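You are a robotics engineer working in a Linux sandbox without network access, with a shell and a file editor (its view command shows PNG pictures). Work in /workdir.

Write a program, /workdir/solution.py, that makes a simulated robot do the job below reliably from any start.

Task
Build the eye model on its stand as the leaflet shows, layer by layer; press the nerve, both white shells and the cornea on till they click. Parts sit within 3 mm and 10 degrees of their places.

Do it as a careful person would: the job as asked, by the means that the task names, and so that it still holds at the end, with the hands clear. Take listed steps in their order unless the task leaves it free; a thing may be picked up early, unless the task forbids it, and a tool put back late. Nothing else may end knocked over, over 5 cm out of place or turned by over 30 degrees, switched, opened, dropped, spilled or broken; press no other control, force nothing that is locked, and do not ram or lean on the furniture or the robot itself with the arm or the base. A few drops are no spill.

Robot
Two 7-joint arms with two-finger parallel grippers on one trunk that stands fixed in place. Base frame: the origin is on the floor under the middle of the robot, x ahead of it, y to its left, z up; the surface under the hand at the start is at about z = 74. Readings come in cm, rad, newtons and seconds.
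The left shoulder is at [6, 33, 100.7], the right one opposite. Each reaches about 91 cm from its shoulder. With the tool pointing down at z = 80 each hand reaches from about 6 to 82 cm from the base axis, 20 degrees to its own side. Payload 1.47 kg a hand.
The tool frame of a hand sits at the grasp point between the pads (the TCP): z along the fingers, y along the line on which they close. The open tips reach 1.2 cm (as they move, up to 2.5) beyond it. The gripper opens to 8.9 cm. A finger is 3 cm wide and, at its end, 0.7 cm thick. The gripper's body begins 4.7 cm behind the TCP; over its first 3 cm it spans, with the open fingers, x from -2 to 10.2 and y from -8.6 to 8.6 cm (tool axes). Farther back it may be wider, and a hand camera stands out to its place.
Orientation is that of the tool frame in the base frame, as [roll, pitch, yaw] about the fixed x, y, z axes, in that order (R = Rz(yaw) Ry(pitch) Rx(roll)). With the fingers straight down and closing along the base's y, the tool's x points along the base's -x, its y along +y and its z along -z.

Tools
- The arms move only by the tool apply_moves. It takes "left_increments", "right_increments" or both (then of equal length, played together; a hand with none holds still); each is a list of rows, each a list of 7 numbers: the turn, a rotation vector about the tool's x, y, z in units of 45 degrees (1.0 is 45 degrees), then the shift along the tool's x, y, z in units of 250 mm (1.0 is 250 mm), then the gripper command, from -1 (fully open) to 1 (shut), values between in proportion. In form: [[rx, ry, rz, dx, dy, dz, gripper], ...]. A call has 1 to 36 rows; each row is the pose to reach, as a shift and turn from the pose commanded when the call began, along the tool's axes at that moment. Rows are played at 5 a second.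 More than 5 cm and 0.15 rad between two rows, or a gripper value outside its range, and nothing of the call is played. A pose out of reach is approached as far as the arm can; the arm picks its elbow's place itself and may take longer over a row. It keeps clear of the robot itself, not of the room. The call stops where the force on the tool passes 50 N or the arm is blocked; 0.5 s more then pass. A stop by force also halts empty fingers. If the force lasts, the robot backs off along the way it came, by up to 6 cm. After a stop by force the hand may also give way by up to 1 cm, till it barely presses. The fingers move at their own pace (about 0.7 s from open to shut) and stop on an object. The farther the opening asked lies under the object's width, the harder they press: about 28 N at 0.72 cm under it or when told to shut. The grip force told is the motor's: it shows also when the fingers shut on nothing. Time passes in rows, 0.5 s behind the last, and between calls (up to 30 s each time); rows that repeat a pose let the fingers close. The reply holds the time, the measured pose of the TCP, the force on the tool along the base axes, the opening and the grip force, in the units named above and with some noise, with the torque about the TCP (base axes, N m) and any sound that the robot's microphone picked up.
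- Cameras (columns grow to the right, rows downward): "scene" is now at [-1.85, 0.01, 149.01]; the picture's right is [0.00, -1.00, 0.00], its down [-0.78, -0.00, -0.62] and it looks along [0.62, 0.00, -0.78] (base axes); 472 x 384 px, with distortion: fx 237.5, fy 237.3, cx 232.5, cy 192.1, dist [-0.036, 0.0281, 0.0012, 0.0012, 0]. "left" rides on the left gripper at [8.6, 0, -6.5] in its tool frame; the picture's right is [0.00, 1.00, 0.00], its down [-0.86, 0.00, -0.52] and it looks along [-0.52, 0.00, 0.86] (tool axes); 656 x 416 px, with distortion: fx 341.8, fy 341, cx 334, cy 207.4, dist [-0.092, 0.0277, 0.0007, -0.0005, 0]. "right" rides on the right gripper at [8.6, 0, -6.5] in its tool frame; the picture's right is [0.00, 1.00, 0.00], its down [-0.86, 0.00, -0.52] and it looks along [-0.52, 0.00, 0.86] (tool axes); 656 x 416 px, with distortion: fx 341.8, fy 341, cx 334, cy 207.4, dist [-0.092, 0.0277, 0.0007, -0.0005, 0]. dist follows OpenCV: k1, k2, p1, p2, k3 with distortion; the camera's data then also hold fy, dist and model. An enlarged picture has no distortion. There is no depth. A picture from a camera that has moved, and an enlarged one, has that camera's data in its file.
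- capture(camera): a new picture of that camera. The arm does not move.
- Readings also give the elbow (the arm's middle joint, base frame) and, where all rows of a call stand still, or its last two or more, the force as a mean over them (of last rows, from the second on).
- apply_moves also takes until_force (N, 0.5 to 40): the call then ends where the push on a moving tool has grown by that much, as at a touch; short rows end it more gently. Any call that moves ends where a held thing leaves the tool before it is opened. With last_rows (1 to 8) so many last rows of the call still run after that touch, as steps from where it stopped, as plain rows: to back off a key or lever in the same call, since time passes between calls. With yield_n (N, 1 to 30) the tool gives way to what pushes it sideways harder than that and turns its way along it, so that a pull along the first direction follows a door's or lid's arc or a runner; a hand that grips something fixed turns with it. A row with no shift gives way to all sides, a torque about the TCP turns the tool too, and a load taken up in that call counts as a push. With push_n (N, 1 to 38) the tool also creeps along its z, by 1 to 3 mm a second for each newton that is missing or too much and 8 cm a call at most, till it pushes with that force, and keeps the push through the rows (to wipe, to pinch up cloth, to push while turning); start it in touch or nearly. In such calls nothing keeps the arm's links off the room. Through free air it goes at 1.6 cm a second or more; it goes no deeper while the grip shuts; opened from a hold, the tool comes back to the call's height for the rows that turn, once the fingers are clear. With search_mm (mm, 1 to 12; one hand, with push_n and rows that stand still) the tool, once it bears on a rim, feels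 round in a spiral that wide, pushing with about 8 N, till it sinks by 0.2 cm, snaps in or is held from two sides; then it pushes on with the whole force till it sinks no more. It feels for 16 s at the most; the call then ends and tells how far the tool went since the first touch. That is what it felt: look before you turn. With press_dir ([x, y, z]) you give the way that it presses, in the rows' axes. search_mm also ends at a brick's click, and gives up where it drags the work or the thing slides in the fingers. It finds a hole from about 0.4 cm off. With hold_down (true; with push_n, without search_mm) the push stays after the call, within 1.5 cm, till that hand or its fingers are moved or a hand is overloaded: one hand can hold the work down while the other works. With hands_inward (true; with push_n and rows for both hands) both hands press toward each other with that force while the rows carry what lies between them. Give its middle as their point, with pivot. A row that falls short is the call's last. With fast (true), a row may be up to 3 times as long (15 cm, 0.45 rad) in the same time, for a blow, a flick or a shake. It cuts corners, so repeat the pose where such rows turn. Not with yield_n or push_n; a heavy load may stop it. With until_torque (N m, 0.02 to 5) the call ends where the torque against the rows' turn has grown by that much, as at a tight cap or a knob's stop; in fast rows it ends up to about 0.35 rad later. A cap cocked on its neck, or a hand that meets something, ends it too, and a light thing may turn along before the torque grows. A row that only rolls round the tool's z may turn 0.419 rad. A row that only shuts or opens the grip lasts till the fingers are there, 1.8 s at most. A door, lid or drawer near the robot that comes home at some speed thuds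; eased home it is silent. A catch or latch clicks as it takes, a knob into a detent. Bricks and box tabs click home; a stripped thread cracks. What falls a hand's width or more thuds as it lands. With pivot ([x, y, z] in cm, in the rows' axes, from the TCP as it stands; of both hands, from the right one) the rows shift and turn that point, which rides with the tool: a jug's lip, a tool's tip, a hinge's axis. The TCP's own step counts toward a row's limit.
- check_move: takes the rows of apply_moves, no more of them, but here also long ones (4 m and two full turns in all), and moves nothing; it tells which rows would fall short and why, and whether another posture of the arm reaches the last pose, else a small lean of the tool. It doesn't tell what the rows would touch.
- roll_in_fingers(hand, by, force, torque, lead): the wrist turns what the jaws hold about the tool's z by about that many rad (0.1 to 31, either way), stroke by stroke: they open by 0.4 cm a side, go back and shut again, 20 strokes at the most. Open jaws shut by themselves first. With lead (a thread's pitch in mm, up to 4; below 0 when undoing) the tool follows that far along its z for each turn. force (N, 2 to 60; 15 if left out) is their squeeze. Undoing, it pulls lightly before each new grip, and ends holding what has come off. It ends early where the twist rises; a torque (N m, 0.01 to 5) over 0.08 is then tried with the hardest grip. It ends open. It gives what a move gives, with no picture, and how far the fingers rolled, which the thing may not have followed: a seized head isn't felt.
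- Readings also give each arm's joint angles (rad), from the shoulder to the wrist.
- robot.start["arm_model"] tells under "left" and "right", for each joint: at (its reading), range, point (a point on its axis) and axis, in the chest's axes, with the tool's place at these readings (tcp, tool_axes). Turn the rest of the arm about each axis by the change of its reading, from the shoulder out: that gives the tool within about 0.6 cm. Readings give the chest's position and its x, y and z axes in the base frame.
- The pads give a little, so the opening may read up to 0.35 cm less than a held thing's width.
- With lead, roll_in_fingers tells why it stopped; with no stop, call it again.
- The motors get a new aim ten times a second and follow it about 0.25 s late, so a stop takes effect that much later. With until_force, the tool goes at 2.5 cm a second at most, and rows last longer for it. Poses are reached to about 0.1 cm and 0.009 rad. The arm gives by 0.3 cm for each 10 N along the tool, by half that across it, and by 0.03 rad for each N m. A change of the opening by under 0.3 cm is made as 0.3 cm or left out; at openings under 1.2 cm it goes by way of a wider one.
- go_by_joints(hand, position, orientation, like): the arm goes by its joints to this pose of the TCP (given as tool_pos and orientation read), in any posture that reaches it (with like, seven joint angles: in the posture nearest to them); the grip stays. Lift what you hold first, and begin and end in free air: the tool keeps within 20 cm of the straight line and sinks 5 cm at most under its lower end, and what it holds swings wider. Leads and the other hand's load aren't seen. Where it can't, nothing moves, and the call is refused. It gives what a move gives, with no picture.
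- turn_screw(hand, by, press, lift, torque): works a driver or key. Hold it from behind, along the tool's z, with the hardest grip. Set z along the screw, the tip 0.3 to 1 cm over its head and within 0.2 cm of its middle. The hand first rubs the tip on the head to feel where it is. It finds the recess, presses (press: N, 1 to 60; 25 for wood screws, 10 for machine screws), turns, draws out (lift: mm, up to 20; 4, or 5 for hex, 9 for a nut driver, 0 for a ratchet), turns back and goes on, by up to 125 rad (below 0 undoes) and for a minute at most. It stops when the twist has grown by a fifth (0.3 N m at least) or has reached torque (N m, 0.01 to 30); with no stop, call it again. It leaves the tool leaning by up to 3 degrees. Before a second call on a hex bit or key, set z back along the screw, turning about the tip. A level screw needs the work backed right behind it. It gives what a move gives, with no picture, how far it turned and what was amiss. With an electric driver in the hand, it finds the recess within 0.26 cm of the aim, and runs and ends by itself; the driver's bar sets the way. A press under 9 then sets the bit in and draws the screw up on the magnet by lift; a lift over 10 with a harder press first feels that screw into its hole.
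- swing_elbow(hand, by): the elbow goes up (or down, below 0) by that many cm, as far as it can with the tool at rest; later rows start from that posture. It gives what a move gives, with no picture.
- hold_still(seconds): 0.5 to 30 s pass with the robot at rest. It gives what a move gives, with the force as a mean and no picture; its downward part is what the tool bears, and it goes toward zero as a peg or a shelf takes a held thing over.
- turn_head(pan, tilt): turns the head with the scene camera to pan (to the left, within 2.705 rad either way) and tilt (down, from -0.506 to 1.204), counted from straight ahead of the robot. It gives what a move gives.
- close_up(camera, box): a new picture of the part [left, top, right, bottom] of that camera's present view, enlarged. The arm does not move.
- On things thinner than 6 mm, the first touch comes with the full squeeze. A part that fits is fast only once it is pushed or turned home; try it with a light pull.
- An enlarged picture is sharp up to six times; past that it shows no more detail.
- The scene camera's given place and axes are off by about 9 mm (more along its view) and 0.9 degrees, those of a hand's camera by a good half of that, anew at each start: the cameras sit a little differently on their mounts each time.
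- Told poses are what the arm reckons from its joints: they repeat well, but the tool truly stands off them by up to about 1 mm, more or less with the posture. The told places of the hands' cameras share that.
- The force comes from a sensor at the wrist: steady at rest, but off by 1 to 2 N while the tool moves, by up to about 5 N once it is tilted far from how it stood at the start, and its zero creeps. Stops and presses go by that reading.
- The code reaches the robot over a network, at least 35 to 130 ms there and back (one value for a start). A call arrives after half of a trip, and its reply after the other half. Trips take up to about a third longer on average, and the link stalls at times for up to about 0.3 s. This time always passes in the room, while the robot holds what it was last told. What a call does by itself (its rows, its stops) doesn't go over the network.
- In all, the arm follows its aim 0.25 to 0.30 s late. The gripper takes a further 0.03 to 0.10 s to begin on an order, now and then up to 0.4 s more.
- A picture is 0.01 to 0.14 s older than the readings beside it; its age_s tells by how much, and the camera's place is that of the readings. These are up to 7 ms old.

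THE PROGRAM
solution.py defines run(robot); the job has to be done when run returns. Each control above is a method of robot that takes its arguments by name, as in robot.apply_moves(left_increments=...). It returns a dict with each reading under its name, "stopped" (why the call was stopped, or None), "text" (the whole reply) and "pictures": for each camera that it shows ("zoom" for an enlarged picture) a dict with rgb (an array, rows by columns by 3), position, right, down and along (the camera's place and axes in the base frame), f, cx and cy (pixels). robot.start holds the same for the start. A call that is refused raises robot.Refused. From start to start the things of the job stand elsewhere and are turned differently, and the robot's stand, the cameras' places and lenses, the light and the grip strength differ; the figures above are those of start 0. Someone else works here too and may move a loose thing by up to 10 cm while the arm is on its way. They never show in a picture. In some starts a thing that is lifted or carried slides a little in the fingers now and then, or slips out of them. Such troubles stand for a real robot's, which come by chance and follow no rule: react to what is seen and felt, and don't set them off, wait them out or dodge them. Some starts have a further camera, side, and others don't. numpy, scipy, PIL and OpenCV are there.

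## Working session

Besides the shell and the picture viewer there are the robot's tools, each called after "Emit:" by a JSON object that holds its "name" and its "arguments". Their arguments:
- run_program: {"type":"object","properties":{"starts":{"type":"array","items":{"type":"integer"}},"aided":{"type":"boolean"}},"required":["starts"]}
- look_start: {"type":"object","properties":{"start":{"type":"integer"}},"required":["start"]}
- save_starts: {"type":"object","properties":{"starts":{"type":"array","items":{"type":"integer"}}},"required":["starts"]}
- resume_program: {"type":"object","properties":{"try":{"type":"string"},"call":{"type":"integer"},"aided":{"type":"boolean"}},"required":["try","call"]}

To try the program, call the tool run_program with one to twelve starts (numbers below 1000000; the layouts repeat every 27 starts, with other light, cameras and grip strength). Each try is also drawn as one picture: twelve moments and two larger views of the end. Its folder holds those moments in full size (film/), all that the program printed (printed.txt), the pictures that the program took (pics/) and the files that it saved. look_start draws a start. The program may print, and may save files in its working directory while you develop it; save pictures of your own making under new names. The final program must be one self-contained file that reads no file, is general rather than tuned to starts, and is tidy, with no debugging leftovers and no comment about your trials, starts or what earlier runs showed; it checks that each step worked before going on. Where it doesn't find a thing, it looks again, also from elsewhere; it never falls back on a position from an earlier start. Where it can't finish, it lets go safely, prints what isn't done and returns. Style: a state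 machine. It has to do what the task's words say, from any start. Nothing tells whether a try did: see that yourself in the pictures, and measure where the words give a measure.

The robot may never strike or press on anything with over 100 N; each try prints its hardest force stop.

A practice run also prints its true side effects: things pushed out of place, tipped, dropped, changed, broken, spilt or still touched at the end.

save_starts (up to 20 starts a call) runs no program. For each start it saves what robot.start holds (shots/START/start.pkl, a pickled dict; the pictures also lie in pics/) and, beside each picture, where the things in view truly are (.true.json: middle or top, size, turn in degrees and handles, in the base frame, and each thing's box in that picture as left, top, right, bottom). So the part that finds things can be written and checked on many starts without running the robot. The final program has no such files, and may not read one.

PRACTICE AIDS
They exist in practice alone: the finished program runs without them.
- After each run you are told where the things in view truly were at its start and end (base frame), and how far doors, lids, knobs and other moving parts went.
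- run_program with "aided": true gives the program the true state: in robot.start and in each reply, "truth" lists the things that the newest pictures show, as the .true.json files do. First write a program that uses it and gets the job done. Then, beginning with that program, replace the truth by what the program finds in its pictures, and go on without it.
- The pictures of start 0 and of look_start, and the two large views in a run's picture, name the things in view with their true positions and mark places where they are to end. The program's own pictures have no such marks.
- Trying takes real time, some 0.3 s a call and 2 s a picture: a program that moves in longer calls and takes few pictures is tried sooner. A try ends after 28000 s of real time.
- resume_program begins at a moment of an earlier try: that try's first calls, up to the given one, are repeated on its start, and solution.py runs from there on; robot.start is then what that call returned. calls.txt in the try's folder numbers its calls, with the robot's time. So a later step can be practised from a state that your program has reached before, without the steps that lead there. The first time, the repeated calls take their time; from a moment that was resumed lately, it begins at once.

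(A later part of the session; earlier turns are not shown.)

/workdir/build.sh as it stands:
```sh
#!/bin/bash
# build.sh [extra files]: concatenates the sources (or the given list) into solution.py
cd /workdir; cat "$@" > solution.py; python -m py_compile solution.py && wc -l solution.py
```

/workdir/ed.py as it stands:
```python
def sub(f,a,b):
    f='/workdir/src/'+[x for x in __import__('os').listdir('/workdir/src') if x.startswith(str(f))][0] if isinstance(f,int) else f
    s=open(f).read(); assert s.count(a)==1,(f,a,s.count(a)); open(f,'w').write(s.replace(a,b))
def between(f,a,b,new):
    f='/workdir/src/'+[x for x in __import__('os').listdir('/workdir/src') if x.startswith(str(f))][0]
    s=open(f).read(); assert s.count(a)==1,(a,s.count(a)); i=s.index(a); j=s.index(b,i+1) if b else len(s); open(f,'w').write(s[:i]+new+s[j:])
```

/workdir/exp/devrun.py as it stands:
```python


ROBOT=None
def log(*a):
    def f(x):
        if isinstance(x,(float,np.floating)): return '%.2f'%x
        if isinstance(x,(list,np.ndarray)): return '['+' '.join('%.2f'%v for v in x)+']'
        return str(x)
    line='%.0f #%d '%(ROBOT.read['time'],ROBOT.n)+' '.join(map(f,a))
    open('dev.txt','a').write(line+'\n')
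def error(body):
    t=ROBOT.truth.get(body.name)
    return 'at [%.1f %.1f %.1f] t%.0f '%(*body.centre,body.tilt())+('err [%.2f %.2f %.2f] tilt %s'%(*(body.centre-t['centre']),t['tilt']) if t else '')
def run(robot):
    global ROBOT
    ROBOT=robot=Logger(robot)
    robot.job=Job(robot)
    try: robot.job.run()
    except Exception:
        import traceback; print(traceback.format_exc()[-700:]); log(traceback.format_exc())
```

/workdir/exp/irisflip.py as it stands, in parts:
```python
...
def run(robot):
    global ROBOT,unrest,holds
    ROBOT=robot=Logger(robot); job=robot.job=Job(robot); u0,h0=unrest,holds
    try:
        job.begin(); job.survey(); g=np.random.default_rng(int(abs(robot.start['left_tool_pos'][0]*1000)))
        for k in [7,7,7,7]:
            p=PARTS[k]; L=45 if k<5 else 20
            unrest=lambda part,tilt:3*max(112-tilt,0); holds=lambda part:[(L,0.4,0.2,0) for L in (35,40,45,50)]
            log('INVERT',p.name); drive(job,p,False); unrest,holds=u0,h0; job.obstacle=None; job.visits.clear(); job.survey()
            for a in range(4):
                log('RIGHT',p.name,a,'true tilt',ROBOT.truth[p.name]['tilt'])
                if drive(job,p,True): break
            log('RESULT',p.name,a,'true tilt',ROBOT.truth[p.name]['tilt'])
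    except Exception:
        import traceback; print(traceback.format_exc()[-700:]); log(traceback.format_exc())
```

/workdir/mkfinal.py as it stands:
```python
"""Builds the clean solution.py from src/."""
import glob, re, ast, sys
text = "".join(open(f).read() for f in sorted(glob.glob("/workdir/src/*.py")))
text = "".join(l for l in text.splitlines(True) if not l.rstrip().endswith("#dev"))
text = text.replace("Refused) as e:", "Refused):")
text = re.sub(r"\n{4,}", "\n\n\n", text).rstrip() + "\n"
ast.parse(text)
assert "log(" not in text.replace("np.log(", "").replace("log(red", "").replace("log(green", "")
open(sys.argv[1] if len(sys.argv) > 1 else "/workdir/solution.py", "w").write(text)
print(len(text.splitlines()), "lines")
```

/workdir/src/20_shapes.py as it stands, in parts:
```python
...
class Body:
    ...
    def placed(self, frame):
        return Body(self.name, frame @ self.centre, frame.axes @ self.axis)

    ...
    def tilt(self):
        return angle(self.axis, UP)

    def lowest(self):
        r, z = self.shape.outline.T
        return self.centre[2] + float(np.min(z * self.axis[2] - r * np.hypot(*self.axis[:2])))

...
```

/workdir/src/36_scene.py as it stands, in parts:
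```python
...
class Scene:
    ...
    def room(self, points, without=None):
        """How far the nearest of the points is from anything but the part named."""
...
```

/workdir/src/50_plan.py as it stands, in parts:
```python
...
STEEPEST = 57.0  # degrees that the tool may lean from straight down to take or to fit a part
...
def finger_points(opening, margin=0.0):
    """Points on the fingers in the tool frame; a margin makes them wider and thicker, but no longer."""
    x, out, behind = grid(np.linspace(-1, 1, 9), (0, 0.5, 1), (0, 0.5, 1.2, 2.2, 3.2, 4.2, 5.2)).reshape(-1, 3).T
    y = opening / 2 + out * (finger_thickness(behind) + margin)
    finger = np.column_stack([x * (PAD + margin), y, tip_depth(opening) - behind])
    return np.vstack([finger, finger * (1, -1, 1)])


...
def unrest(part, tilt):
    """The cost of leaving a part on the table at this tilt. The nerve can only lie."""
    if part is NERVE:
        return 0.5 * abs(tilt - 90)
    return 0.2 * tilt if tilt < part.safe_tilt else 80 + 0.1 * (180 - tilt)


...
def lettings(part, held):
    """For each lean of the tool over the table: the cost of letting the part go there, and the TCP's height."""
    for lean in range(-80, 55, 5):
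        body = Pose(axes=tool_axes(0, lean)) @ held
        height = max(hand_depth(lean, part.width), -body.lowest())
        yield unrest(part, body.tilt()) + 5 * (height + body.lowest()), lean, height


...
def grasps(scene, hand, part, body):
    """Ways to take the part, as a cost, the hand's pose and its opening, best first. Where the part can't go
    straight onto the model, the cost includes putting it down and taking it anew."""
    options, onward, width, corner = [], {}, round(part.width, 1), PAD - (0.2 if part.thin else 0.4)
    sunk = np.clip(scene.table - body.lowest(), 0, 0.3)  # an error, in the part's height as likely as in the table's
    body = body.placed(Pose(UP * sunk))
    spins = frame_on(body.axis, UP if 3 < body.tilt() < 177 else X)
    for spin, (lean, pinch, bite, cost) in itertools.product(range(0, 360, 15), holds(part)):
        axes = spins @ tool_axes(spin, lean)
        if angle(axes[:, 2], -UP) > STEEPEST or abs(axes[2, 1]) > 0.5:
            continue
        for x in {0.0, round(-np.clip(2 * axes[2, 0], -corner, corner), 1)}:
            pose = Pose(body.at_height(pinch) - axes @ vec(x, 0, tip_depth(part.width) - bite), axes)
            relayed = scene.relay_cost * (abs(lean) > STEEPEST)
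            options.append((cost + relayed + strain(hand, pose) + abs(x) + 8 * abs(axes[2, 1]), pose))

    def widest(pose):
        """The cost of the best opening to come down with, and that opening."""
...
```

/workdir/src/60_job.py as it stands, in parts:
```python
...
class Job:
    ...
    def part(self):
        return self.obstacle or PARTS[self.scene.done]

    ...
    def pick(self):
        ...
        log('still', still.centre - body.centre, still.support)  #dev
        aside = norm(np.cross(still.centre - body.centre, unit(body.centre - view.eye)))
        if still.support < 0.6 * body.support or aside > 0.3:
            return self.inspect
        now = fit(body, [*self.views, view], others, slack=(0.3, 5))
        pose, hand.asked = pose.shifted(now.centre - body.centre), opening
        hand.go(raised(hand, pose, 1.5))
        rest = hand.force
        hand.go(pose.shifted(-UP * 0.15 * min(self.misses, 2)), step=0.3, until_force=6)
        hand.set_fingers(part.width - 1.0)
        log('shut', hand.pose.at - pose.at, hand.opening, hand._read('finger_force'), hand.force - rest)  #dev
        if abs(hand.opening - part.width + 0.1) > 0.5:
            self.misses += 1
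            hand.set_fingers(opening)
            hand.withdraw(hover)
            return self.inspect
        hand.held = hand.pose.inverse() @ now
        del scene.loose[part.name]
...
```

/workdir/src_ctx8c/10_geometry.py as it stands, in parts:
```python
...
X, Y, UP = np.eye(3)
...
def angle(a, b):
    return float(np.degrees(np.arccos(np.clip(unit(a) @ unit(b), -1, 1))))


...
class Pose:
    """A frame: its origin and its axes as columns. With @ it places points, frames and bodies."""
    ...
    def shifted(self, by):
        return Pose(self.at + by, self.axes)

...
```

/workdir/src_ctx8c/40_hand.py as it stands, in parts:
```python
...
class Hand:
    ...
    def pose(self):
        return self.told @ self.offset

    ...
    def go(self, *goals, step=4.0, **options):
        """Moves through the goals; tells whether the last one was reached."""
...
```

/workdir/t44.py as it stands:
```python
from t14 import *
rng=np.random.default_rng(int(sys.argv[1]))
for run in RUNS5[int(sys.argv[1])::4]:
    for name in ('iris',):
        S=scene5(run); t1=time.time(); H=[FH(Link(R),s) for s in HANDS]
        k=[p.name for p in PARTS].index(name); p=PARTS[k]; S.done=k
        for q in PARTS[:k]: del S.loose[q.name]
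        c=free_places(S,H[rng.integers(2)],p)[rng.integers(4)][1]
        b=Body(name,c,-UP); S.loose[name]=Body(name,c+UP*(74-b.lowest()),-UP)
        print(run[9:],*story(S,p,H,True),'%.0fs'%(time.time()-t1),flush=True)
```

Emit:
{"name": "run_program", "arguments": {"starts": [1013,1017,1018,1020], "aided": true}}

```text
start 1013: the program ran to its end; ended at 748 s after 417 calls; force stops 0; side effects: none; picture: runs/028_start1013/film.png
truly, at the start (base frame, cm): model stand middle [58.1, 1.0, 75.2], turned 112.0 degrees; choroid cup middle [59.1, 15.1, 75.8], turned 87.0 degrees; retina cup middle [75.9, -9.8, 76.2], turned -72.0 degrees; vitreous body middle [66.7, -14.6, 76.3], turned -102.0 degrees; model lens middle [60.5, -12.2, 76.0], turned -90.0 degrees; ciliary ring middle [59.8, 23.2, 75.3], turned 161.0 degrees; iris disc middle [68.3, 17.0, 75.8], turned -83.0 degrees; optic nerve middle [68.5, 28.2, 75.6], turned -71.0 degrees; back sclera shell middle [76.5, 29.7, 76.5], turned -20.0 degrees; front sclera shell middle [76.6, -25.2, 75.8], turned 169.0 degrees; cornea middle [58.3, -20.7, 75.5], turned 110.0 degrees; right model board middle [66.7, -16.7, 74.8], turned -90.0 degrees; left model board middle [68.8, 21.6, 74.9], turned -83.0 degrees; orange t-shirt middle [65.2, 48.7, 76.8], its own corners (two of the hem, then the upper outer ends) [[58.9, 50.5, 74.2], [61.7, 41.8, 74.2], [64.8, 39.1, 74.1], [60.8, 57.0, 74.1]], the middle of its top edge [75.1, 46.6, 74.2], 20% lying open
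truly, at the end (base frame, cm): model stand middle [58.1, 1.0, 75.2], turned 112.0 degrees; choroid cup middle [59.1, 15.1, 75.8], turned 87.0 degrees; retina cup middle [75.9, -9.8, 76.2], turned -72.0 degrees; vitreous body middle [66.7, -14.6, 76.3], turned -102.0 degrees; model lens middle [60.5, -12.2, 76.0], turned -90.0 degrees; ciliary ring middle [59.8, 23.2, 75.3], turned 161.0 degrees; iris disc middle [55.4, -29.7, 74.2], turned -63.0 degrees; optic nerve middle [68.5, 28.2, 75.6], turned -71.0 degrees; back sclera shell middle [76.5, 29.7, 76.5], turned -20.0 degrees; front sclera shell middle [76.6, -25.2, 75.8], turned 169.0 degrees; cornea middle [58.3, -20.7, 75.5], turned 110.0 degrees; right model board middle [66.7, -16.7, 74.8], turned -90.0 degrees; orange t-shirt middle [65.2, 48.7, 76.8], its own corners (two of the hem, then the upper outer ends) [[58.9, 50.5, 74.2], [61.7, 41.8, 74.2], [64.8, 39.1, 74.1], [60.8, 57.0, 74.1]], the middle of its top edge [75.1, 46.6, 74.2], 20% lying open; eye model leaflet middle [91.4, -2.6, 87.3], turned -89.0 degrees

start 1017: the program ran to its end; ended at 817 s after 497 calls; force stops 0; side effects: none; picture: runs/028_start1017/film.png
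truly, at the start (base frame, cm): model stand middle [51.0, -7.1, 75.2], turned 2.0 degrees; choroid cup middle [60.7, 5.6, 76.2], turned -97.0 degrees; retina cup middle [65.0, -20.8, 76.3], turned 46.0 degrees; vitreous body middle [62.2, -28.9, 76.2], turned 90.0 degrees; model lens middle [50.6, -21.4, 76.0], turned -90.0 degrees; ciliary ring middle [53.6, 12.0, 75.3], turned 111.0 degrees; iris disc middle [54.8, 6.3, 75.8], turned -97.0 degrees; optic nerve middle [49.8, 1.5, 75.1], turned -138.0 degrees; back sclera shell middle [64.4, 17.1, 76.5], turned 84.0 degrees; front sclera shell middle [52.5, -34.5, 76.1], turned 107.0 degrees; cornea middle [49.7, -27.5, 75.5], turned -57.0 degrees; right model board middle [56.9, -25.8, 74.8], turned -90.0 degrees; left model board middle [56.4, 10.7, 74.9], turned -97.0 degrees; orange t-shirt middle [55.2, 38.7, 76.8], its own corners (two of the hem, then the upper outer ends) [[48.9, 40.5, 74.2], [51.8, 31.8, 74.2], [54.8, 29.1, 74.1], [50.8, 46.9, 74.1]], the middle of its top edge [65.2, 36.6, 74.2], 20% lying open; eye model leaflet middle [82.2, -14.1, 87.3], turned -91.0 degrees
truly, at the end (base frame, cm): model stand middle [51.0, -7.1, 75.2], turned 2.0 degrees; choroid cup middle [60.7, 5.6, 76.2], turned -97.0 degrees; retina cup middle [65.0, -20.8, 76.3], turned 46.0 degrees; vitreous body middle [62.2, -28.9, 76.2], turned 90.0 degrees; model lens middle [50.6, -21.4, 76.0], turned -90.0 degrees; ciliary ring middle [53.6, 12.0, 75.3], turned 111.0 degrees; iris disc middle [32.4, -6.3, 74.2], turned 54.0 degrees; optic nerve middle [49.7, 1.4, 75.1], turned -147.0 degrees; back sclera shell middle [64.4, 17.1, 76.5], turned 84.0 degrees; front sclera shell middle [52.5, -34.5, 76.1], turned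 107.0 degrees; cornea middle [49.7, -27.5, 75.5], turned -57.0 degrees; orange t-shirt middle [55.2, 38.7, 76.8], its own corners (two of the hem, then the upper outer ends) [[48.9, 40.5, 74.2], [51.8, 31.8, 74.2], [54.8, 29.1, 74.1], [50.8, 46.9, 74.1]], the middle of its top edge [65.2, 36.6, 74.2], 20% lying open; right model board middle [56.9, -25.8, 74.8], turned -90.0 degrees

start 1018: the program ran to its end; ended at 432 s after 293 calls; force stops 0; side effects: none; picture: runs/028_start1018/film.png
truly, at the start (base frame, cm): model stand middle [60.0, 12.2, 75.2], turned -111.0 degrees; choroid cup middle [76.1, 23.5, 76.2], turned -6.0 degrees; retina cup middle [75.8, -9.1, 76.2], turned -94.0 degrees; vitreous body middle [68.3, -4.8, 76.2], turned -93.0 degrees; model lens middle [62.6, -4.5, 76.0], turned -93.0 degrees; ciliary ring middle [59.7, 34.6, 75.3], turned 62.0 degrees; iris disc middle [66.2, 26.9, 75.8], turned -91.0 degrees; optic nerve middle [59.7, 29.5, 75.6], turned -127.0 degrees; back sclera shell middle [69.0, 37.9, 76.5], turned 90.0 degrees; front sclera shell middle [66.6, -14.6, 76.2], turned 178.0 degrees; cornea middle [59.1, -12.0, 75.5], turned -148.0 degrees; right model board middle [68.5, -9.4, 74.8], turned -93.0 degrees; left model board middle [67.3, 31.4, 74.9], turned -91.0 degrees
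truly, at the end (base frame, cm): model stand middle [60.0, 12.2, 75.2], turned -111.0 degrees; choroid cup middle [76.1, 23.5, 76.2], turned -6.0 degrees; retina cup middle [75.8, -9.1, 76.2], turned -94.0 degrees; vitreous body middle [68.3, -4.8, 76.2], turned -93.0 degrees; model lens middle [62.6, -4.5, 76.0], turned -93.0 degrees; ciliary ring middle [59.7, 34.6, 75.3], turned 62.0 degrees; iris disc middle [39.2, 6.0, 74.2], turned 17.0 degrees; optic nerve middle [59.7, 29.5, 75.6], turned -115.0 degrees; back sclera shell middle [69.0, 37.9, 76.5], turned 90.0 degrees; front sclera shell middle [66.6, -14.6, 76.2], turned 178.0 degrees; cornea middle [59.1, -12.0, 75.5], turned -148.0 degrees; right model board middle [68.5, -9.4, 74.8], turned -93.0 degrees; left model board middle [67.3, 31.4, 74.9], turned -91.0 degrees

start 1020: the program ran to its end; ended at 787 s after 454 calls; force stops 0; side effects: none; picture: runs/028_start1020/film.png
truly, at the start (base frame, cm): model stand middle [49.9, 2.4, 75.2], turned 96.0 degrees; choroid cup middle [46.2, 21.5, 75.8], turned -118.0 degrees; retina cup middle [65.4, -13.7, 76.2], turned 19.0 degrees; vitreous body middle [59.0, -14.1, 76.2], turned 175.0 degrees; model lens middle [50.5, -12.2, 76.0], turned -90.0 degrees; ciliary ring middle [46.9, 13.8, 75.1], turned 168.0 degrees; iris disc middle [55.4, 16.7, 75.8], turned -94.0 degrees; optic nerve middle [48.7, 27.3, 75.6], turned 5.0 degrees; back sclera shell middle [61.3, 27.5, 76.5], turned 44.0 degrees; front sclera shell middle [66.6, -25.6, 75.8], turned 10.0 degrees; cornea middle [52.9, -7.5, 75.2], turned 119.0 degrees; left model board middle [56.7, 21.1, 74.9], turned -94.0 degrees; orange t-shirt middle [55.2, 48.7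, 76.8], its own corners (two of the hem, then the upper outer ends) [[48.9, 50.5, 74.2], [51.7, 41.8, 74.2], [54.8, 39.1, 74.1], [50.8, 56.9, 74.1]], the middle of its top edge [65.1, 46.6, 74.2], 20% lying open; right model board middle [56.7, -16.7, 74.8], turned -90.0 degrees; eye model leaflet middle [81.7, 13.9, 87.3], turned -98.0 degrees
truly, at the end (base frame, cm):
```

```bash
cd /workdir
for s in 1013 1017 1018 1020; do echo "== $s"; awk '/INVERT/{printf "\nI: "} /RIGHT/{printf "| R(t%s) ", $NF} /RESULT/{printf "=> %s", $NF} / shut /{printf "s%s ", $6} /SLIPPED/{printf "SLIP "} /STUCK/{printf "STUCK "} /put down/{printf "put(z%s d%s) ", $11, $13} / > survey/{printf "sv "} / inspect iris/{printf "i(%s,t%s) ", $7, $NF} /Traceback/{printf "TB "}' runs/028_start$s/dev.txt | tr -d ']' | cut -c1-420; echo; done
```

```text
== 1013

I: i(1.00,t0) s-0.04 put(z-0.36 d2.67) | R(t180) i(-1.00,t180) s0.21 put(z0.35 d3.57) | R(t0) i(0.31,t0) sv | R(t0) | R(t0) i(1.00,t0) => 0
I: i(1.00,t0) s0.16 i(1.00,t0) s-0.08 put(z-0.34 d2.65) | R(t180) i(-1.00,t180) s-0.00 put(z0.34 d3.47) | R(t180) i(-0.47,t180) sv | R(t180) i(-1.00,t180) s0.03 put(z0.33 d3.54) | R(t70) i(-0.46,t70) sv => 70
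I: i(-1.00,t70) STUCK sv | R(t70) i(-1.00,t70) s-0.00 SLIP sv | R(t0) i(1.00,t0) => 0
I: i(1.00,t0) s0.03 put(z-0.34 d2.70) | R(t0) i(1.00,t0) => 0

== 1017

I: i(1.00,t0) s-0.02 put(z-0.35 d2.40) | R(t180) i(-1.00,t180) i(-1.00,t180) s-0.02 put(z0.36 d2.39) | R(t180) i(-1.00,t180) i(-1.00,t180) i(-1.00,t180) s-0.04 i(-0.49,t180) sv | R(t180) | R(t180) => 180
I: | R(t180) | R(t180) | R(t180) | R(t180) => 180
I: | R(t180) | R(t180) | R(t180) | R(t180) => 180
I: | R(t180) | R(t180) | R(t180) | R(t180) => 180

== 1018

I: i(1.00,t0) s0.03 put(z-0.37 d2.29) | R(t0) i(1.00,t0) => 0
I: i(1.00,t0) s0.04 i(1.00,t0) s-0.13 put(z-0.35 d2.41) | R(t180) i(-1.00,t180) s0.03 put(z0.37 d2.48) | R(t180) i(-1.00,t180) s-0.08 put(z0.35 d3.02) | R(t0) i(1.00,t0) => 0
I: i(1.00,t0) s-0.04 put(z-0.35 d2.49) | R(t90) i(0.00,t90) s-0.01 i(1.00,t0) => 0
I: i(1.00,t0) s0.00 put(z-0.35 d2.39) | R(t0) i(1.00,t0) => 0

== 1020

I: i(1.00,t0) s0.00 put(z-0.36 d2.45) | R(t180) i(-1.00,t180) i(-0.50,t180) sv | R(t180) | R(t180) | R(t180) => 180
I: | R(t180) | R(t180) | R(t180) | R(t180) => 180
I: | R(t180) | R(t180) | R(t180) | R(t180) => 180
I: | R(t180) | R(t180) | R(t180) | R(t180) => 180
```

```bash
cd /workdir
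grep -E "inspect iris|still|put down|found iris|shut|DROPPED" runs/028_start1020/dev.txt | sed -n 4,10p | cut -c1-150; echo; grep -E "inspect iris|still|put down|found iris|shut|DROPPED" runs/028_start1017/dev.txt | sed -n 5,22p | cut -c1-150
```

```text
72 #51 shut [0.06 0.01 0.00] 2.73 26.80 [-0.10 0.30 -0.10]
81 #58 put down 26.91 [39.73 -3.75 77.76] [-0.82 -0.45 -0.36] drop 2.45 [-0.02 -0.01 0.98] [0.84 0.48 -0.26] [1.77 0.89 -0.50 1.89 -0.90 1.20 2.56]
108 #78 found iris 0.75 at [38.1 -5.2 75.7] t3 err [0.24 -0.86 1.45] tilt 180
128 #84 inspect iris [0.00 0.02 -1.00] 0.86 0.60 at [37.9 -4.1 74.5] t179 err [-0.04 0.20 0.33] tilt 180
135 #88 still [-0.01 0.00 -0.00] 0.01
142 #94 inspect iris [-0.71 0.49 -0.50] 0.04 0.00 at [37.8 -5.2 74.0] t120 err [-0.09 -0.91 -0.23] tilt 180
156 #110 found iris 0.25 False

81 #58 put down 26.62 [41.26 0.00 77.79] [-0.69 -0.63 -0.35] drop 2.40 [0.01 0.00 0.93] [0.68 0.68 -0.26] [1.87 1.07 -0.73 1.77 -0.51 1.22 2.37]
105 #77 found iris 0.47 at [40.0 -1.3 74.5] t67 err [0.08 -0.04 0.32] tilt 180
126 #83 inspect iris [0.01 0.02 -1.00] 0.85 0.59 at [39.8 -1.1 74.3] t179 err [-0.06 0.17 0.13] tilt 180
133 #87 still [0.13 0.07 -0.15] 0.47
138 #93 inspect iris [0.02 0.03 -1.00] 0.82 0.58 at [39.8 -1.1 74.2] t178 err [-0.05 0.22 0.00] tilt 180
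144 #97 still [-0.06 -0.11 0.01] 0.85
149 #100 shut [-0.01 -0.02 -0.02] 2.75 27.70 [-0.10 0.10 -0.50]
161 #107 put down 36.49 [39.01 -8.54 77.78] [0.81 0.45 0.36] drop 2.39 [0.01 -0.03 0.92] [0.84 0.48 -0.26] [1.85 1.02 -0.58 1.70 -0.76 1.22 2.44]
181 #119 inspect iris [-0.01 0.02 -1.00] 0.91 0.64 at [40.9 -7.1 74.6] t179 err [-0.02 0.07 0.42] tilt 180
188 #123 still [0.01 0.09 0.07] 0.35
194 #129 inspect iris [-0.00 0.02 -1.00] 0.91 0.64 at [41.0 -7.1 74.5] t179 err [0.05 0.07 0.29] tilt 180
200 #133 still [0.03 -0.05 -0.11] 0.45
205 #139 inspect iris [-0.01 0.01 -1.00] 0.90 0.63 at [40.9 -7.1 74.5] t179 err [0.04 0.06 0.30] tilt 180
212 #143 still [-0.06 0.05 -0.15] 0.91
217 #146 shut [0.03 0.04 -0.04] 1.77 0.10 [0.00 0.20 0.10]
225 #154 inspect iris [-0.58 0.65 -0.49] 0.02 0.00 at [40.7 -7.6 72.9] t119 err [8.31 -1.30 -1.33] tilt 180
242 #170 found iris 0.25 False
268 #186 found iris 0.25 False
```

```bash
cd /workdir
python - <<'EOF'
from ed import *
sub(50,'''        if angle(axes[:, 2], -UP) > STEEPEST or abs(axes[2, 1]) > 0.5:''','''        if angle(axes[:, 2], -UP) > STEEPEST + 20 * part.thin or abs(axes[2, 1]) > 0.5:''')
sub(50,'''    """For each lean of the tool over the table: the cost of letting the part go there, and the TCP's height."""''',
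'''    """For each lean of the tool over the table: the cost of letting the part go there, and the TCP's height.
    A thin part that falls on its edge bounces and rolls."""''')
sub(50,'unrest(part, body.tilt()) + 5 * (height + body.lowest()), lean, height','unrest(part, body.tilt()) + (20 if part.thin else 5) * (height + body.lowest()), lean, height')
sub(60,'''        hand.go(pose.shifted(-UP * 0.15 * min(self.misses, 2)), step=0.3, until_force=6)
''','''        if part.thin and abs(now.axis[2]) > 0.98 and scene.room(pose @ finger_points(opening), part.name) < 0.5:
            # The pads get enough of its rim only if the fingertips come down on what it lies on.
            hand.go(pose.shifted(-UP * 0.6), step=0.15, until_force=4)
            now = now.placed(Pose(UP * ((hand.pose @ finger_points(part.width))[:, 2].min() - now.lowest())))
        else:
            hand.go(pose.shifted(-UP * 0.15 * min(self.misses, 2)), step=0.3, until_force=6)
''')
EOF
for k in 0 1; do timeout 500 python t44.py $k | cut -c1-300 & done; wait
```

```text
27 iris: l t180 c98 -70@-105 put c59 +40@45 t70 d1.6 (45 7); l t0 c16 -0@0 place c2 -0@0 11s
31 iris: l t180 c81 -75@45 put c32 +35@45 t70 d0.6 (47 5); l t0 c17 -0@0 place c2 -0@0 11s
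37 iris: r t180 c81 -75@-45 put c37 +35@-165 t70 d0.6 (56 -28); r t0 c17 -0@0 place c2 -0@0 9s
28 iris: l t180 c81 -75@60 put c32 +35@45 t70 d0.6 (48 6); l t0 c17 -0@0 place c2 -0@0 11s
32 iris: l t180 c92 -70@-120 put c61 +40@-150 t70 d1.6 (59 10); l t0 c17 -0@0 place c2 -0@0 11s
38 iris: l t180 c81 -75@45 put c32 +35@45 t70 d0.6 (45 5); l t0 c17 -0@0 place c2 -0@0 11s
```

```bash
cd /workdir && sed -i 's/3\*max(112-tilt,0); holds=lambda part:\[(L,0.4,0.2,0) for L in (35,40,45,50)\]/3*max(109-tilt,0); holds=lambda part:[(L,0.4,b,0) for L in (-70,-75) for b in (.2,.4)]/; s/for k in \[7,7,7,7\]/for k in [7,7,7]/' exp/irisflip.py && grep -c "L in (-70,-75)" exp/irisflip.py && ./build.sh src/*.py exp/logger.py exp/devrun.py exp/irisflip.py
cat > irisflow.sh <<'EOF'
#!/bin/bash
for d in runs/$1_start*; do echo -n "== $d"; awk '/INVERT/{printf "\nI: "} /RIGHT/{printf "| R(t%s) ", $NF} /RESULT/{printf "=> %s", $NF} / shut /{printf "s%s ", $6} /SLIPPED/{printf "SLIP "} /STUCK/{printf "STUCK "} /put down/{printf "put(z%s d%s) ", $11, $13} / > survey/{printf "sv "} / inspect iris/{printf "i(%s,t%s) ", $7, $NF} /Traceback/{printf "TB "}' $d/dev.txt | tr -d ']' | cut -c1-420; echo; done
EOF
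chmod +x irisflow.sh
```

```text
1
2027 solution.py
```

Emit:
{"name": "run_program", "arguments": {"starts": [1013,1017,1018,1020], "aided": true}}

```text
start 1013: the program ran to its end; ended at 2328 s after 1232 calls; force stops 0; side effects: none; picture: runs/029_start1013/film.png
truly, at the start (base frame, cm): model stand middle [58.1, 1.0, 75.2], turned 112.0 degrees; choroid cup middle [59.1, 15.1, 75.8], turned 87.0 degrees; retina cup middle [75.9, -9.8, 76.2], turned -72.0 degrees; vitreous body middle [66.7, -14.6, 76.3], turned -102.0 degrees; model lens middle [60.5, -12.2, 76.0], turned -90.0 degrees; ciliary ring middle [59.8, 23.2, 75.3], turned 161.0 degrees; iris disc middle [68.3, 17.0, 75.8], turned -83.0 degrees; optic nerve middle [68.5, 28.2, 75.6], turned -71.0 degrees; back sclera shell middle [76.5, 29.7, 76.5], turned -20.0 degrees; front sclera shell middle [76.6, -25.2, 75.8], turned 169.0 degrees; cornea middle [58.3, -20.7, 75.5], turned 110.0 degrees; right model board middle [66.7, -16.7, 74.8], turned -90.0 degrees; left model board middle [68.8, 21.6, 74.9], turned -83.0 degrees; orange t-shirt middle [65.2, 48.7, 76.8], its own corners (two of the hem, then the upper outer ends) [[58.9, 50.5, 74.2], [61.7, 41.8, 74.2], [64.8, 39.1, 74.1], [60.8, 57.0, 74.1]], the middle of its top edge [75.1, 46.6, 74.2], 20% lying open
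truly, at the end (base frame, cm):

start 1017: the program ran to its end; ended at 2742 s after 1383 calls; force stops 0; side effects: none; picture: runs/029_start1017/film.png
truly, at the start (base frame, cm): model stand middle [51.0, -7.1, 75.2], turned 2.0 degrees; choroid cup middle [60.7, 5.6, 76.2], turned -97.0 degrees; retina cup middle [65.0, -20.8, 76.3], turned 46.0 degrees; vitreous body middle [62.2, -28.9, 76.2], turned 90.0 degrees; model lens middle [50.6, -21.4, 76.0], turned -90.0 degrees; ciliary ring middle [53.6, 12.0, 75.3], turned 111.0 degrees; iris disc middle [54.8, 6.3, 75.8], turned -97.0 degrees; optic nerve middle [49.8, 1.5, 75.1], turned -138.0 degrees; back sclera shell middle [64.4, 17.1, 76.5], turned 84.0 degrees; front sclera shell middle [52.5, -34.5, 76.1], turned 107.0 degrees; cornea middle [49.7, -27.5, 75.5], turned -57.0 degrees; right model board middle [56.9, -25.8, 74.8], turned -90.0 degrees; left model board middle [56.4, 10.7, 74.9], turned -97.0 degrees; orange t-shirt middle [55.2, 38.7, 76.8], its own corners (two of the hem, then the upper outer ends) [[48.9, 40.5, 74.2], [51.8, 31.8, 74.2], [54.8, 29.1, 74.1], [50.8, 46.9, 74.1]], the middle of its top edge [65.2, 36.6, 74.2], 20% lying open; eye model leaflet middle [82.2, -14.1, 87.3], turned -91.0 degrees
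truly, at the end (base frame, cm): model stand middle [51.0, -7.1, 75.2], turned 2.0 degrees; choroid cup middle [60.7, 5.6, 76.2], turned -97.0 degrees; retina cup middle [65.0, -20.8, 76.3], turned 46.0 degrees; vitreous body middle [62.2, -28.9, 76.2], turned 90.0 degrees; model lens middle [50.6, -21.4, 76.0], turned -90.0 degrees; ciliary ring middle [53.6, 12.0, 75.3], turned 111.0 degrees; iris disc middle [37.2, 5.2, 74.2], turned 24.0 degrees; optic nerve middle [49.7, 1.5, 75.1], turned -145.0 degrees; back sclera shell middle [64.4, 17.1, 76.5], turned 84.0 degrees; front sclera shell middle [52.5, -34.5, 76.1], turned 107.0 degrees; cornea middle [49.7, -27.5, 75.5], turned -57.0 degrees; left model board middle [56.4, 10.7, 74.9], turned -97.0 degrees; right model board middle [56.9, -25.8, 74.8], turned -90.0 degrees; orange t-shirt middle [55.2, 38.7, 76.8], its own corners (two of the hem, then the upper outer ends) [[48.9, 40.5, 74.2], [51.8, 31.8, 74.2], [54.8, 29.1, 74.1], [50.8, 46.9, 74.1]], the middle of its top edge [65.2, 36.6, 74.2], 20% lying open

start 1018: the program ran to its end; ended at 1636 s after 965 calls; force stops 0; side effects: none; picture: runs/029_start1018/film.png
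truly, at the start (base frame, cm): model stand middle [60.0, 12.2, 75.2], turned -111.0 degrees; choroid cup middle [76.1, 23.5, 76.2], turned -6.0 degrees; retina cup middle [75.8, -9.1, 76.2], turned -94.0 degrees; vitreous body middle [68.3, -4.8, 76.2], turned -93.0 degrees; model lens middle [62.6, -4.5, 76.0], turned -93.0 degrees; ciliary ring middle [59.7, 34.6, 75.3], turned 62.0 degrees; iris disc middle [66.2, 26.9, 75.8], turned -91.0 degrees; optic nerve middle [59.7, 29.5, 75.6], turned -127.0 degrees; back sclera shell middle [69.0, 37.9, 76.5], turned 90.0 degrees; front sclera shell middle [66.6, -14.6, 76.2], turned 178.0 degrees; cornea middle [59.1, -12.0, 75.5], turned -148.0 degrees; right model board middle [68.5, -9.4, 74.8], turned -93.0 degrees; left model board middle [67.3, 31.4, 74.9], turned -91.0 degrees
truly, at the end (base frame, cm): model stand middle [60.0, 12.2, 75.2], turned -111.0 degrees; choroid cup middle [76.1, 23.5, 76.2], turned -6.0 degrees; retina cup middle [75.8, -9.1, 76.2], turned -94.0 degrees; vitreous body middle [68.3, -4.8, 76.2], turned -93.0 degrees; model lens middle [62.6, -4.5, 76.0], turned -93.0 degrees; ciliary ring middle [59.7, 34.6, 75.3], turned 62.0 degrees; iris disc middle [50.9, 19.1, 74.2], turned -121.0 degrees; optic nerve middle [60.0, 29.1, 75.6], turned -48.0 degrees; back sclera shell middle [69.0, 37.9, 76.5], turned 90.0 degrees; front sclera shell middle [66.6, -14.6, 76.2], turned 178.0 degrees; cornea middle [59.1, -12.0, 75.5], turned -148.0 degrees; left model board middle [67.3, 31.4, 74.9], turned -91.0 degrees; right model board middle [68.5, -9.4, 74.8], turned -93.0 degrees; orange t-shirt middle [65.2, 58.7, 76.8], its own corners (two of the hem, then the upper outer ends)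 [[58.9, 60.5, 74.2], [61.7, 51.8, 74.2], [64.8, 49.1, 74.1], [60.8, 67.0, 74.1]], the middle of its top edge [75.1, 56.6, 74.2], 20% lying open; eye model leaflet middle [93.7, 7.9, 87.3], turned -92.0 degrees

start 1020: the program ran to its end; ended at 573 s after 358 calls; force stops 0; side effects: none; picture: runs/029_start1020/film.png
truly, at the start (base frame, cm): model stand middle [49.9, 2.4, 75.2], turned 96.0 degrees; choroid cup middle [46.2, 21.5, 75.8], turned -118.0 degrees; retina cup middle [65.4, -13.7, 76.2], turned 19.0 degrees; vitreous body middle [59.0, -14.1, 76.2], turned 175.0 degrees; model lens middle [50.5, -12.2, 76.0], turned -90.0 degrees; ciliary ring middle [46.9, 13.8, 75.1], turned 168.0 degrees; iris disc middle [55.4, 16.7, 75.8], turned -94.0 degrees; optic nerve middle [48.7, 27.3, 75.6], turned 5.0 degrees; back sclera shell middle [61.3, 27.5, 76.5], turned 44.0 degrees; front sclera shell middle [66.6, -25.6, 75.8], turned 10.0 degrees; cornea middle [52.9, -7.5, 75.2], turned 119.0 degrees; left model board middle [56.7, 21.1, 74.9], turned -94.0 degrees; orange t-shirt middle [55.2, 48.7, 76.8], its own corners (two of the hem, then the upper outer ends) [[48.9, 50.5, 74.2], [51.7, 41.8, 74.2], [54.8, 39.1, 74.1], [50.8, 56.9, 74.1]], the middle of its top edge [65.1, 46.6, 74.2], 20% lying open; right model board middle [56.7, -16.7, 74.8], turned -90.0 degrees; eye model leaflet middle [81.7, 13.9, 87.3], turned -98.0 degrees
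truly, at the end (base frame, cm): model stand middle [49.9, 2.4, 75.2], turned 96.0 degrees; choroid cup middle [46.2, 21.5, 75.8], turned -118.0 degrees; retina cup middle [65.4, -13.7, 76.2], turned 19.0 degrees; vitreous body middle [59.0, -14.1, 76.2], turned 175.0 degrees; model lens middle [50.5, -12.2, 76.0], turned -90.0 degrees; ciliary ring middle [46.9, 13.8, 75.1], turned 168.0 degrees; iris disc middle [40.1, -10.7, 74.2], turned 147.0 degrees; optic nerve middle [48.7, 27.3, 75.6], turned 5.0 degrees; back sclera shell middle [61.3, 27.5, 76.5], turned 44.0 degrees; front sclera shell middle [66.6, -25.6, 75.8], turned 10.0 degrees; cornea middle [52.9, -7.5, 75.2], turned 119.0 degrees; right model board middle [56.7, -16.7, 74.8], turned -90.0 degrees; orange t-shirt middle [55.2, 48.7, 76.8], its own corners (two of the hem, then the upper outer ends) [[48.9, 50.5, 74.2], [51.7, 41.8, 74.2], [54.8, 39.1, 74.1], [50.8, 56.9, 74.1]], the middle of its top edge [65.1, 46.6, 74.2], 20% lying open; left model board middle [56.7, 21.1, 74.9], turned -94.0 degrees
```

```bash
cd /workdir && ./irisflow.sh 029
```

```text
== runs/029_start1013
I: i(1.00,t0) s0.16 i(0.88,t28) s-0.14 put(z-0.29 d0.37) | R(t180) i(-1.00,t180) s1.10 i(-1.00,t180) s1.19 i(-1.00,t180) s1.14 i(-1.00,t180) s1.04 i(-1.00,t180) s1.11 i(-1.00,t180) s1.11 | R(t180) i(-1.00,t180) s1.21 i(-1.00,t180) s1.12 i(-1.00,t180) s1.17 i(-1.00,t180) s1.06 i(-1.00,t180) s1.06 i(-1.00,t180) s1.13 | R(t180) i(-1.00,t180) s1.14 i(-1.00,t180) s1.15 i(-1.00,t180) s1.13 i(-1.00,t180) s1.12 i(-1.00,t180)
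I: i(-1.00,t180) STUCK sv | R(t180) i(-1.00,t180) s1.07 i(-1.00,t180) s0.99 i(-1.00,t180) s1.11 i(-1.00,t180) s-0.02 put(z0.39 d3.59) | R(t67) i(-0.96,t67) sv | R(t67) i(-1.00,t67) s0.52 i(-1.00,t67) s0.60 i(-1.00,t67) s0.57 i(-1.00,t67) s0.58 i(-1.00,t67) s0.52 i(-1.00,t67) s0.55 | R(t67) i(-1.00,t67) s0.53 i(-1.00,t67) s0.52 i(-1.00,t67) s0.53 i(-1.00,t67) s0.57 i(-1.00,t67) s0.53 i(-1.00,t67) s0.56 => 67
I: i(-1.00,t67) STUCK sv | R(t67) i(-1.00,t67) s0.45 i(-1.00,t67) s0.50 i(-1.00,t67) s0.52 i(-1.00,t67) s0.53 i(-1.00,t67) s0.56 i(-1.00,t67) s0.51 | R(t67) i(-1.00,t67) s0.59 i(-1.00,t67) s0.57 i(-1.00,t67) s0.56 i(-1.00,t67) s0.54 i(-1.00,t67) s0.58 i(-1.00,t67) s0.63 | R(t67) i(-1.00,t67) s0.58 i(-1.00,t67) s0.59 i(-1.00,t67) s0.57 i(-1.00,t67) s0.53 i(-1.00,t67) s0.53 i(-1.00,t67) s0.58 | R(t67) i(-1.00,t67) s0.5

== runs/029_start1017
I: i(1.00,t0) s0.06 put(z-0.34 d0.03) | R(t180) i(-1.00,t180) s0.83 i(-1.00,t180) s0.92 i(-1.00,t180) s0.87 i(-1.00,t180) s0.91 i(-1.00,t180) s0.89 i(-1.00,t180) s0.95 | R(t180) i(-1.00,t180) s0.88 i(-1.00,t180) s1.01 i(-1.00,t180) s0.22 i(-1.00,t180) s1.02 i(-1.00,t180) s0.75 i(-1.00,t180) s0.86 | R(t180) i(-1.00,t180) s0.18 i(-1.00,t180) s0.21 i(-1.00,t180) s0.94 i(-1.00,t180) s0.85 i(-1.00,t180) s1.07 i(-1.00,t180
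I: i(-1.00,t180) STUCK sv | R(t180) i(-1.00,t180) s0.57 i(-1.00,t180) s0.11 i(-1.00,t180) s1.00 i(-1.00,t180) s0.93 i(-1.00,t180) s0.99 i(-1.00,t180) s1.04 | R(t180) i(-1.00,t180) s0.89 i(-1.00,t180) s0.91 i(-1.00,t180) s0.84 i(-1.00,t180) s0.77 i(-1.00,t180) s0.74 i(-1.00,t180) s0.96 | R(t180) i(-1.00,t180) s0.89 i(-1.00,t180) s1.02 i(-1.00,t180) s0.90 i(-1.00,t180) s0.88 i(-1.00,t180) s0.88 i(-1.00,t180) s1.09 | R(
I: i(-1.00,t180) STUCK sv | R(t180) i(-1.00,t180) s0.80 i(-1.00,t180) s0.93 i(-1.00,t180) s1.01 i(-1.00,t180) s0.80 i(-1.00,t180) s0.97 i(-1.00,t180) s0.99 | R(t180) i(-1.00,t180) s1.10 i(-1.00,t180) s0.88 i(-1.00,t180) s0.87 i(-1.00,t180) s0.88 i(-1.00,t180) s0.83 i(-1.00,t180) s0.82 | R(t180) i(-1.00,t180) s1.05 i(-1.00,t180) s1.03 i(-1.00,t180) s0.97 i(-1.00,t180) s0.18 i(-1.00,t180) s0.92 i(-1.00,t180) s0.75 | R(

== runs/029_start1018
I: i(1.00,t0) s0.69 i(1.00,t0) s0.57 i(1.00,t0) s0.72 i(1.00,t0) s0.64 i(1.00,t0) s0.65 i(1.00,t0) s0.50 | R(t0) i(1.00,t0) => 0
I: i(1.00,t0) s0.07 put(z-0.27 d0.48) | R(t180) i(-1.00,t180) s0.56 i(-1.00,t180) s0.54 i(-1.00,t180) s0.60 i(-1.00,t180) s0.63 i(-1.00,t180) s0.58 i(-1.00,t180) s0.65 | R(t180) i(-1.00,t180) s0.63 i(-1.00,t180) s0.64 i(-1.00,t180) s0.58 i(-1.00,t180) s0.56 i(-1.00,t180) s0.57 i(-1.00,t180) s0.59 | R(t180) i(-1.00,t180) s0.62 i(-1.00,t180) s0.53 i(-1.00,t180) s0.62 i(-1.00,t180) s0.59 i(-1.00,t180) s0.55 i(-1.00,t180
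I: i(-1.00,t180) STUCK sv | R(t180) i(-1.00,t180) s0.50 i(-1.00,t180) s0.57 i(-1.00,t180) s0.52 i(-1.00,t180) s0.66 i(-1.00,t180) s0.61 i(-1.00,t180) s0.56 | R(t180) i(-1.00,t180) s0.61 i(-1.00,t180) s0.63 i(-1.00,t180) s0.62 i(-1.00,t180) s0.62 i(-1.00,t180) s0.65 i(-1.00,t180) s0.57 | R(t180) i(-1.00,t180) s0.51 i(-1.00,t180) s0.65 i(-1.00,t180) s0.59 i(-1.00,t180) s0.66 i(-1.00,t180) s0.55 i(-1.00,t180) s0.55 | R(

== runs/029_start1020
I: i(1.00,t0) s0.12 put(z-0.30 d0.42) | R(t90) i(-0.01,t90) s-0.03 put(z0.97 d0.23) | R(t0) i(1.00,t0) => 0
I: i(1.00,t0) s0.80 i(1.00,t0) s0.99 i(1.00,t0) s0.93 i(1.00,t0) s0.76 i(1.00,t0) s0.77 i(1.00,t0) s0.91 | R(t0) i(1.00,t0) => 0
I: i(1.00,t0) s0.81 i(1.00,t0) s0.93 i(1.00,t0) s1.01 i(1.00,t0) s1.03 i(1.00,t0) s0.86 i(1.00,t0) s0.96 | R(t0) i(1.00,t0) => 0
```

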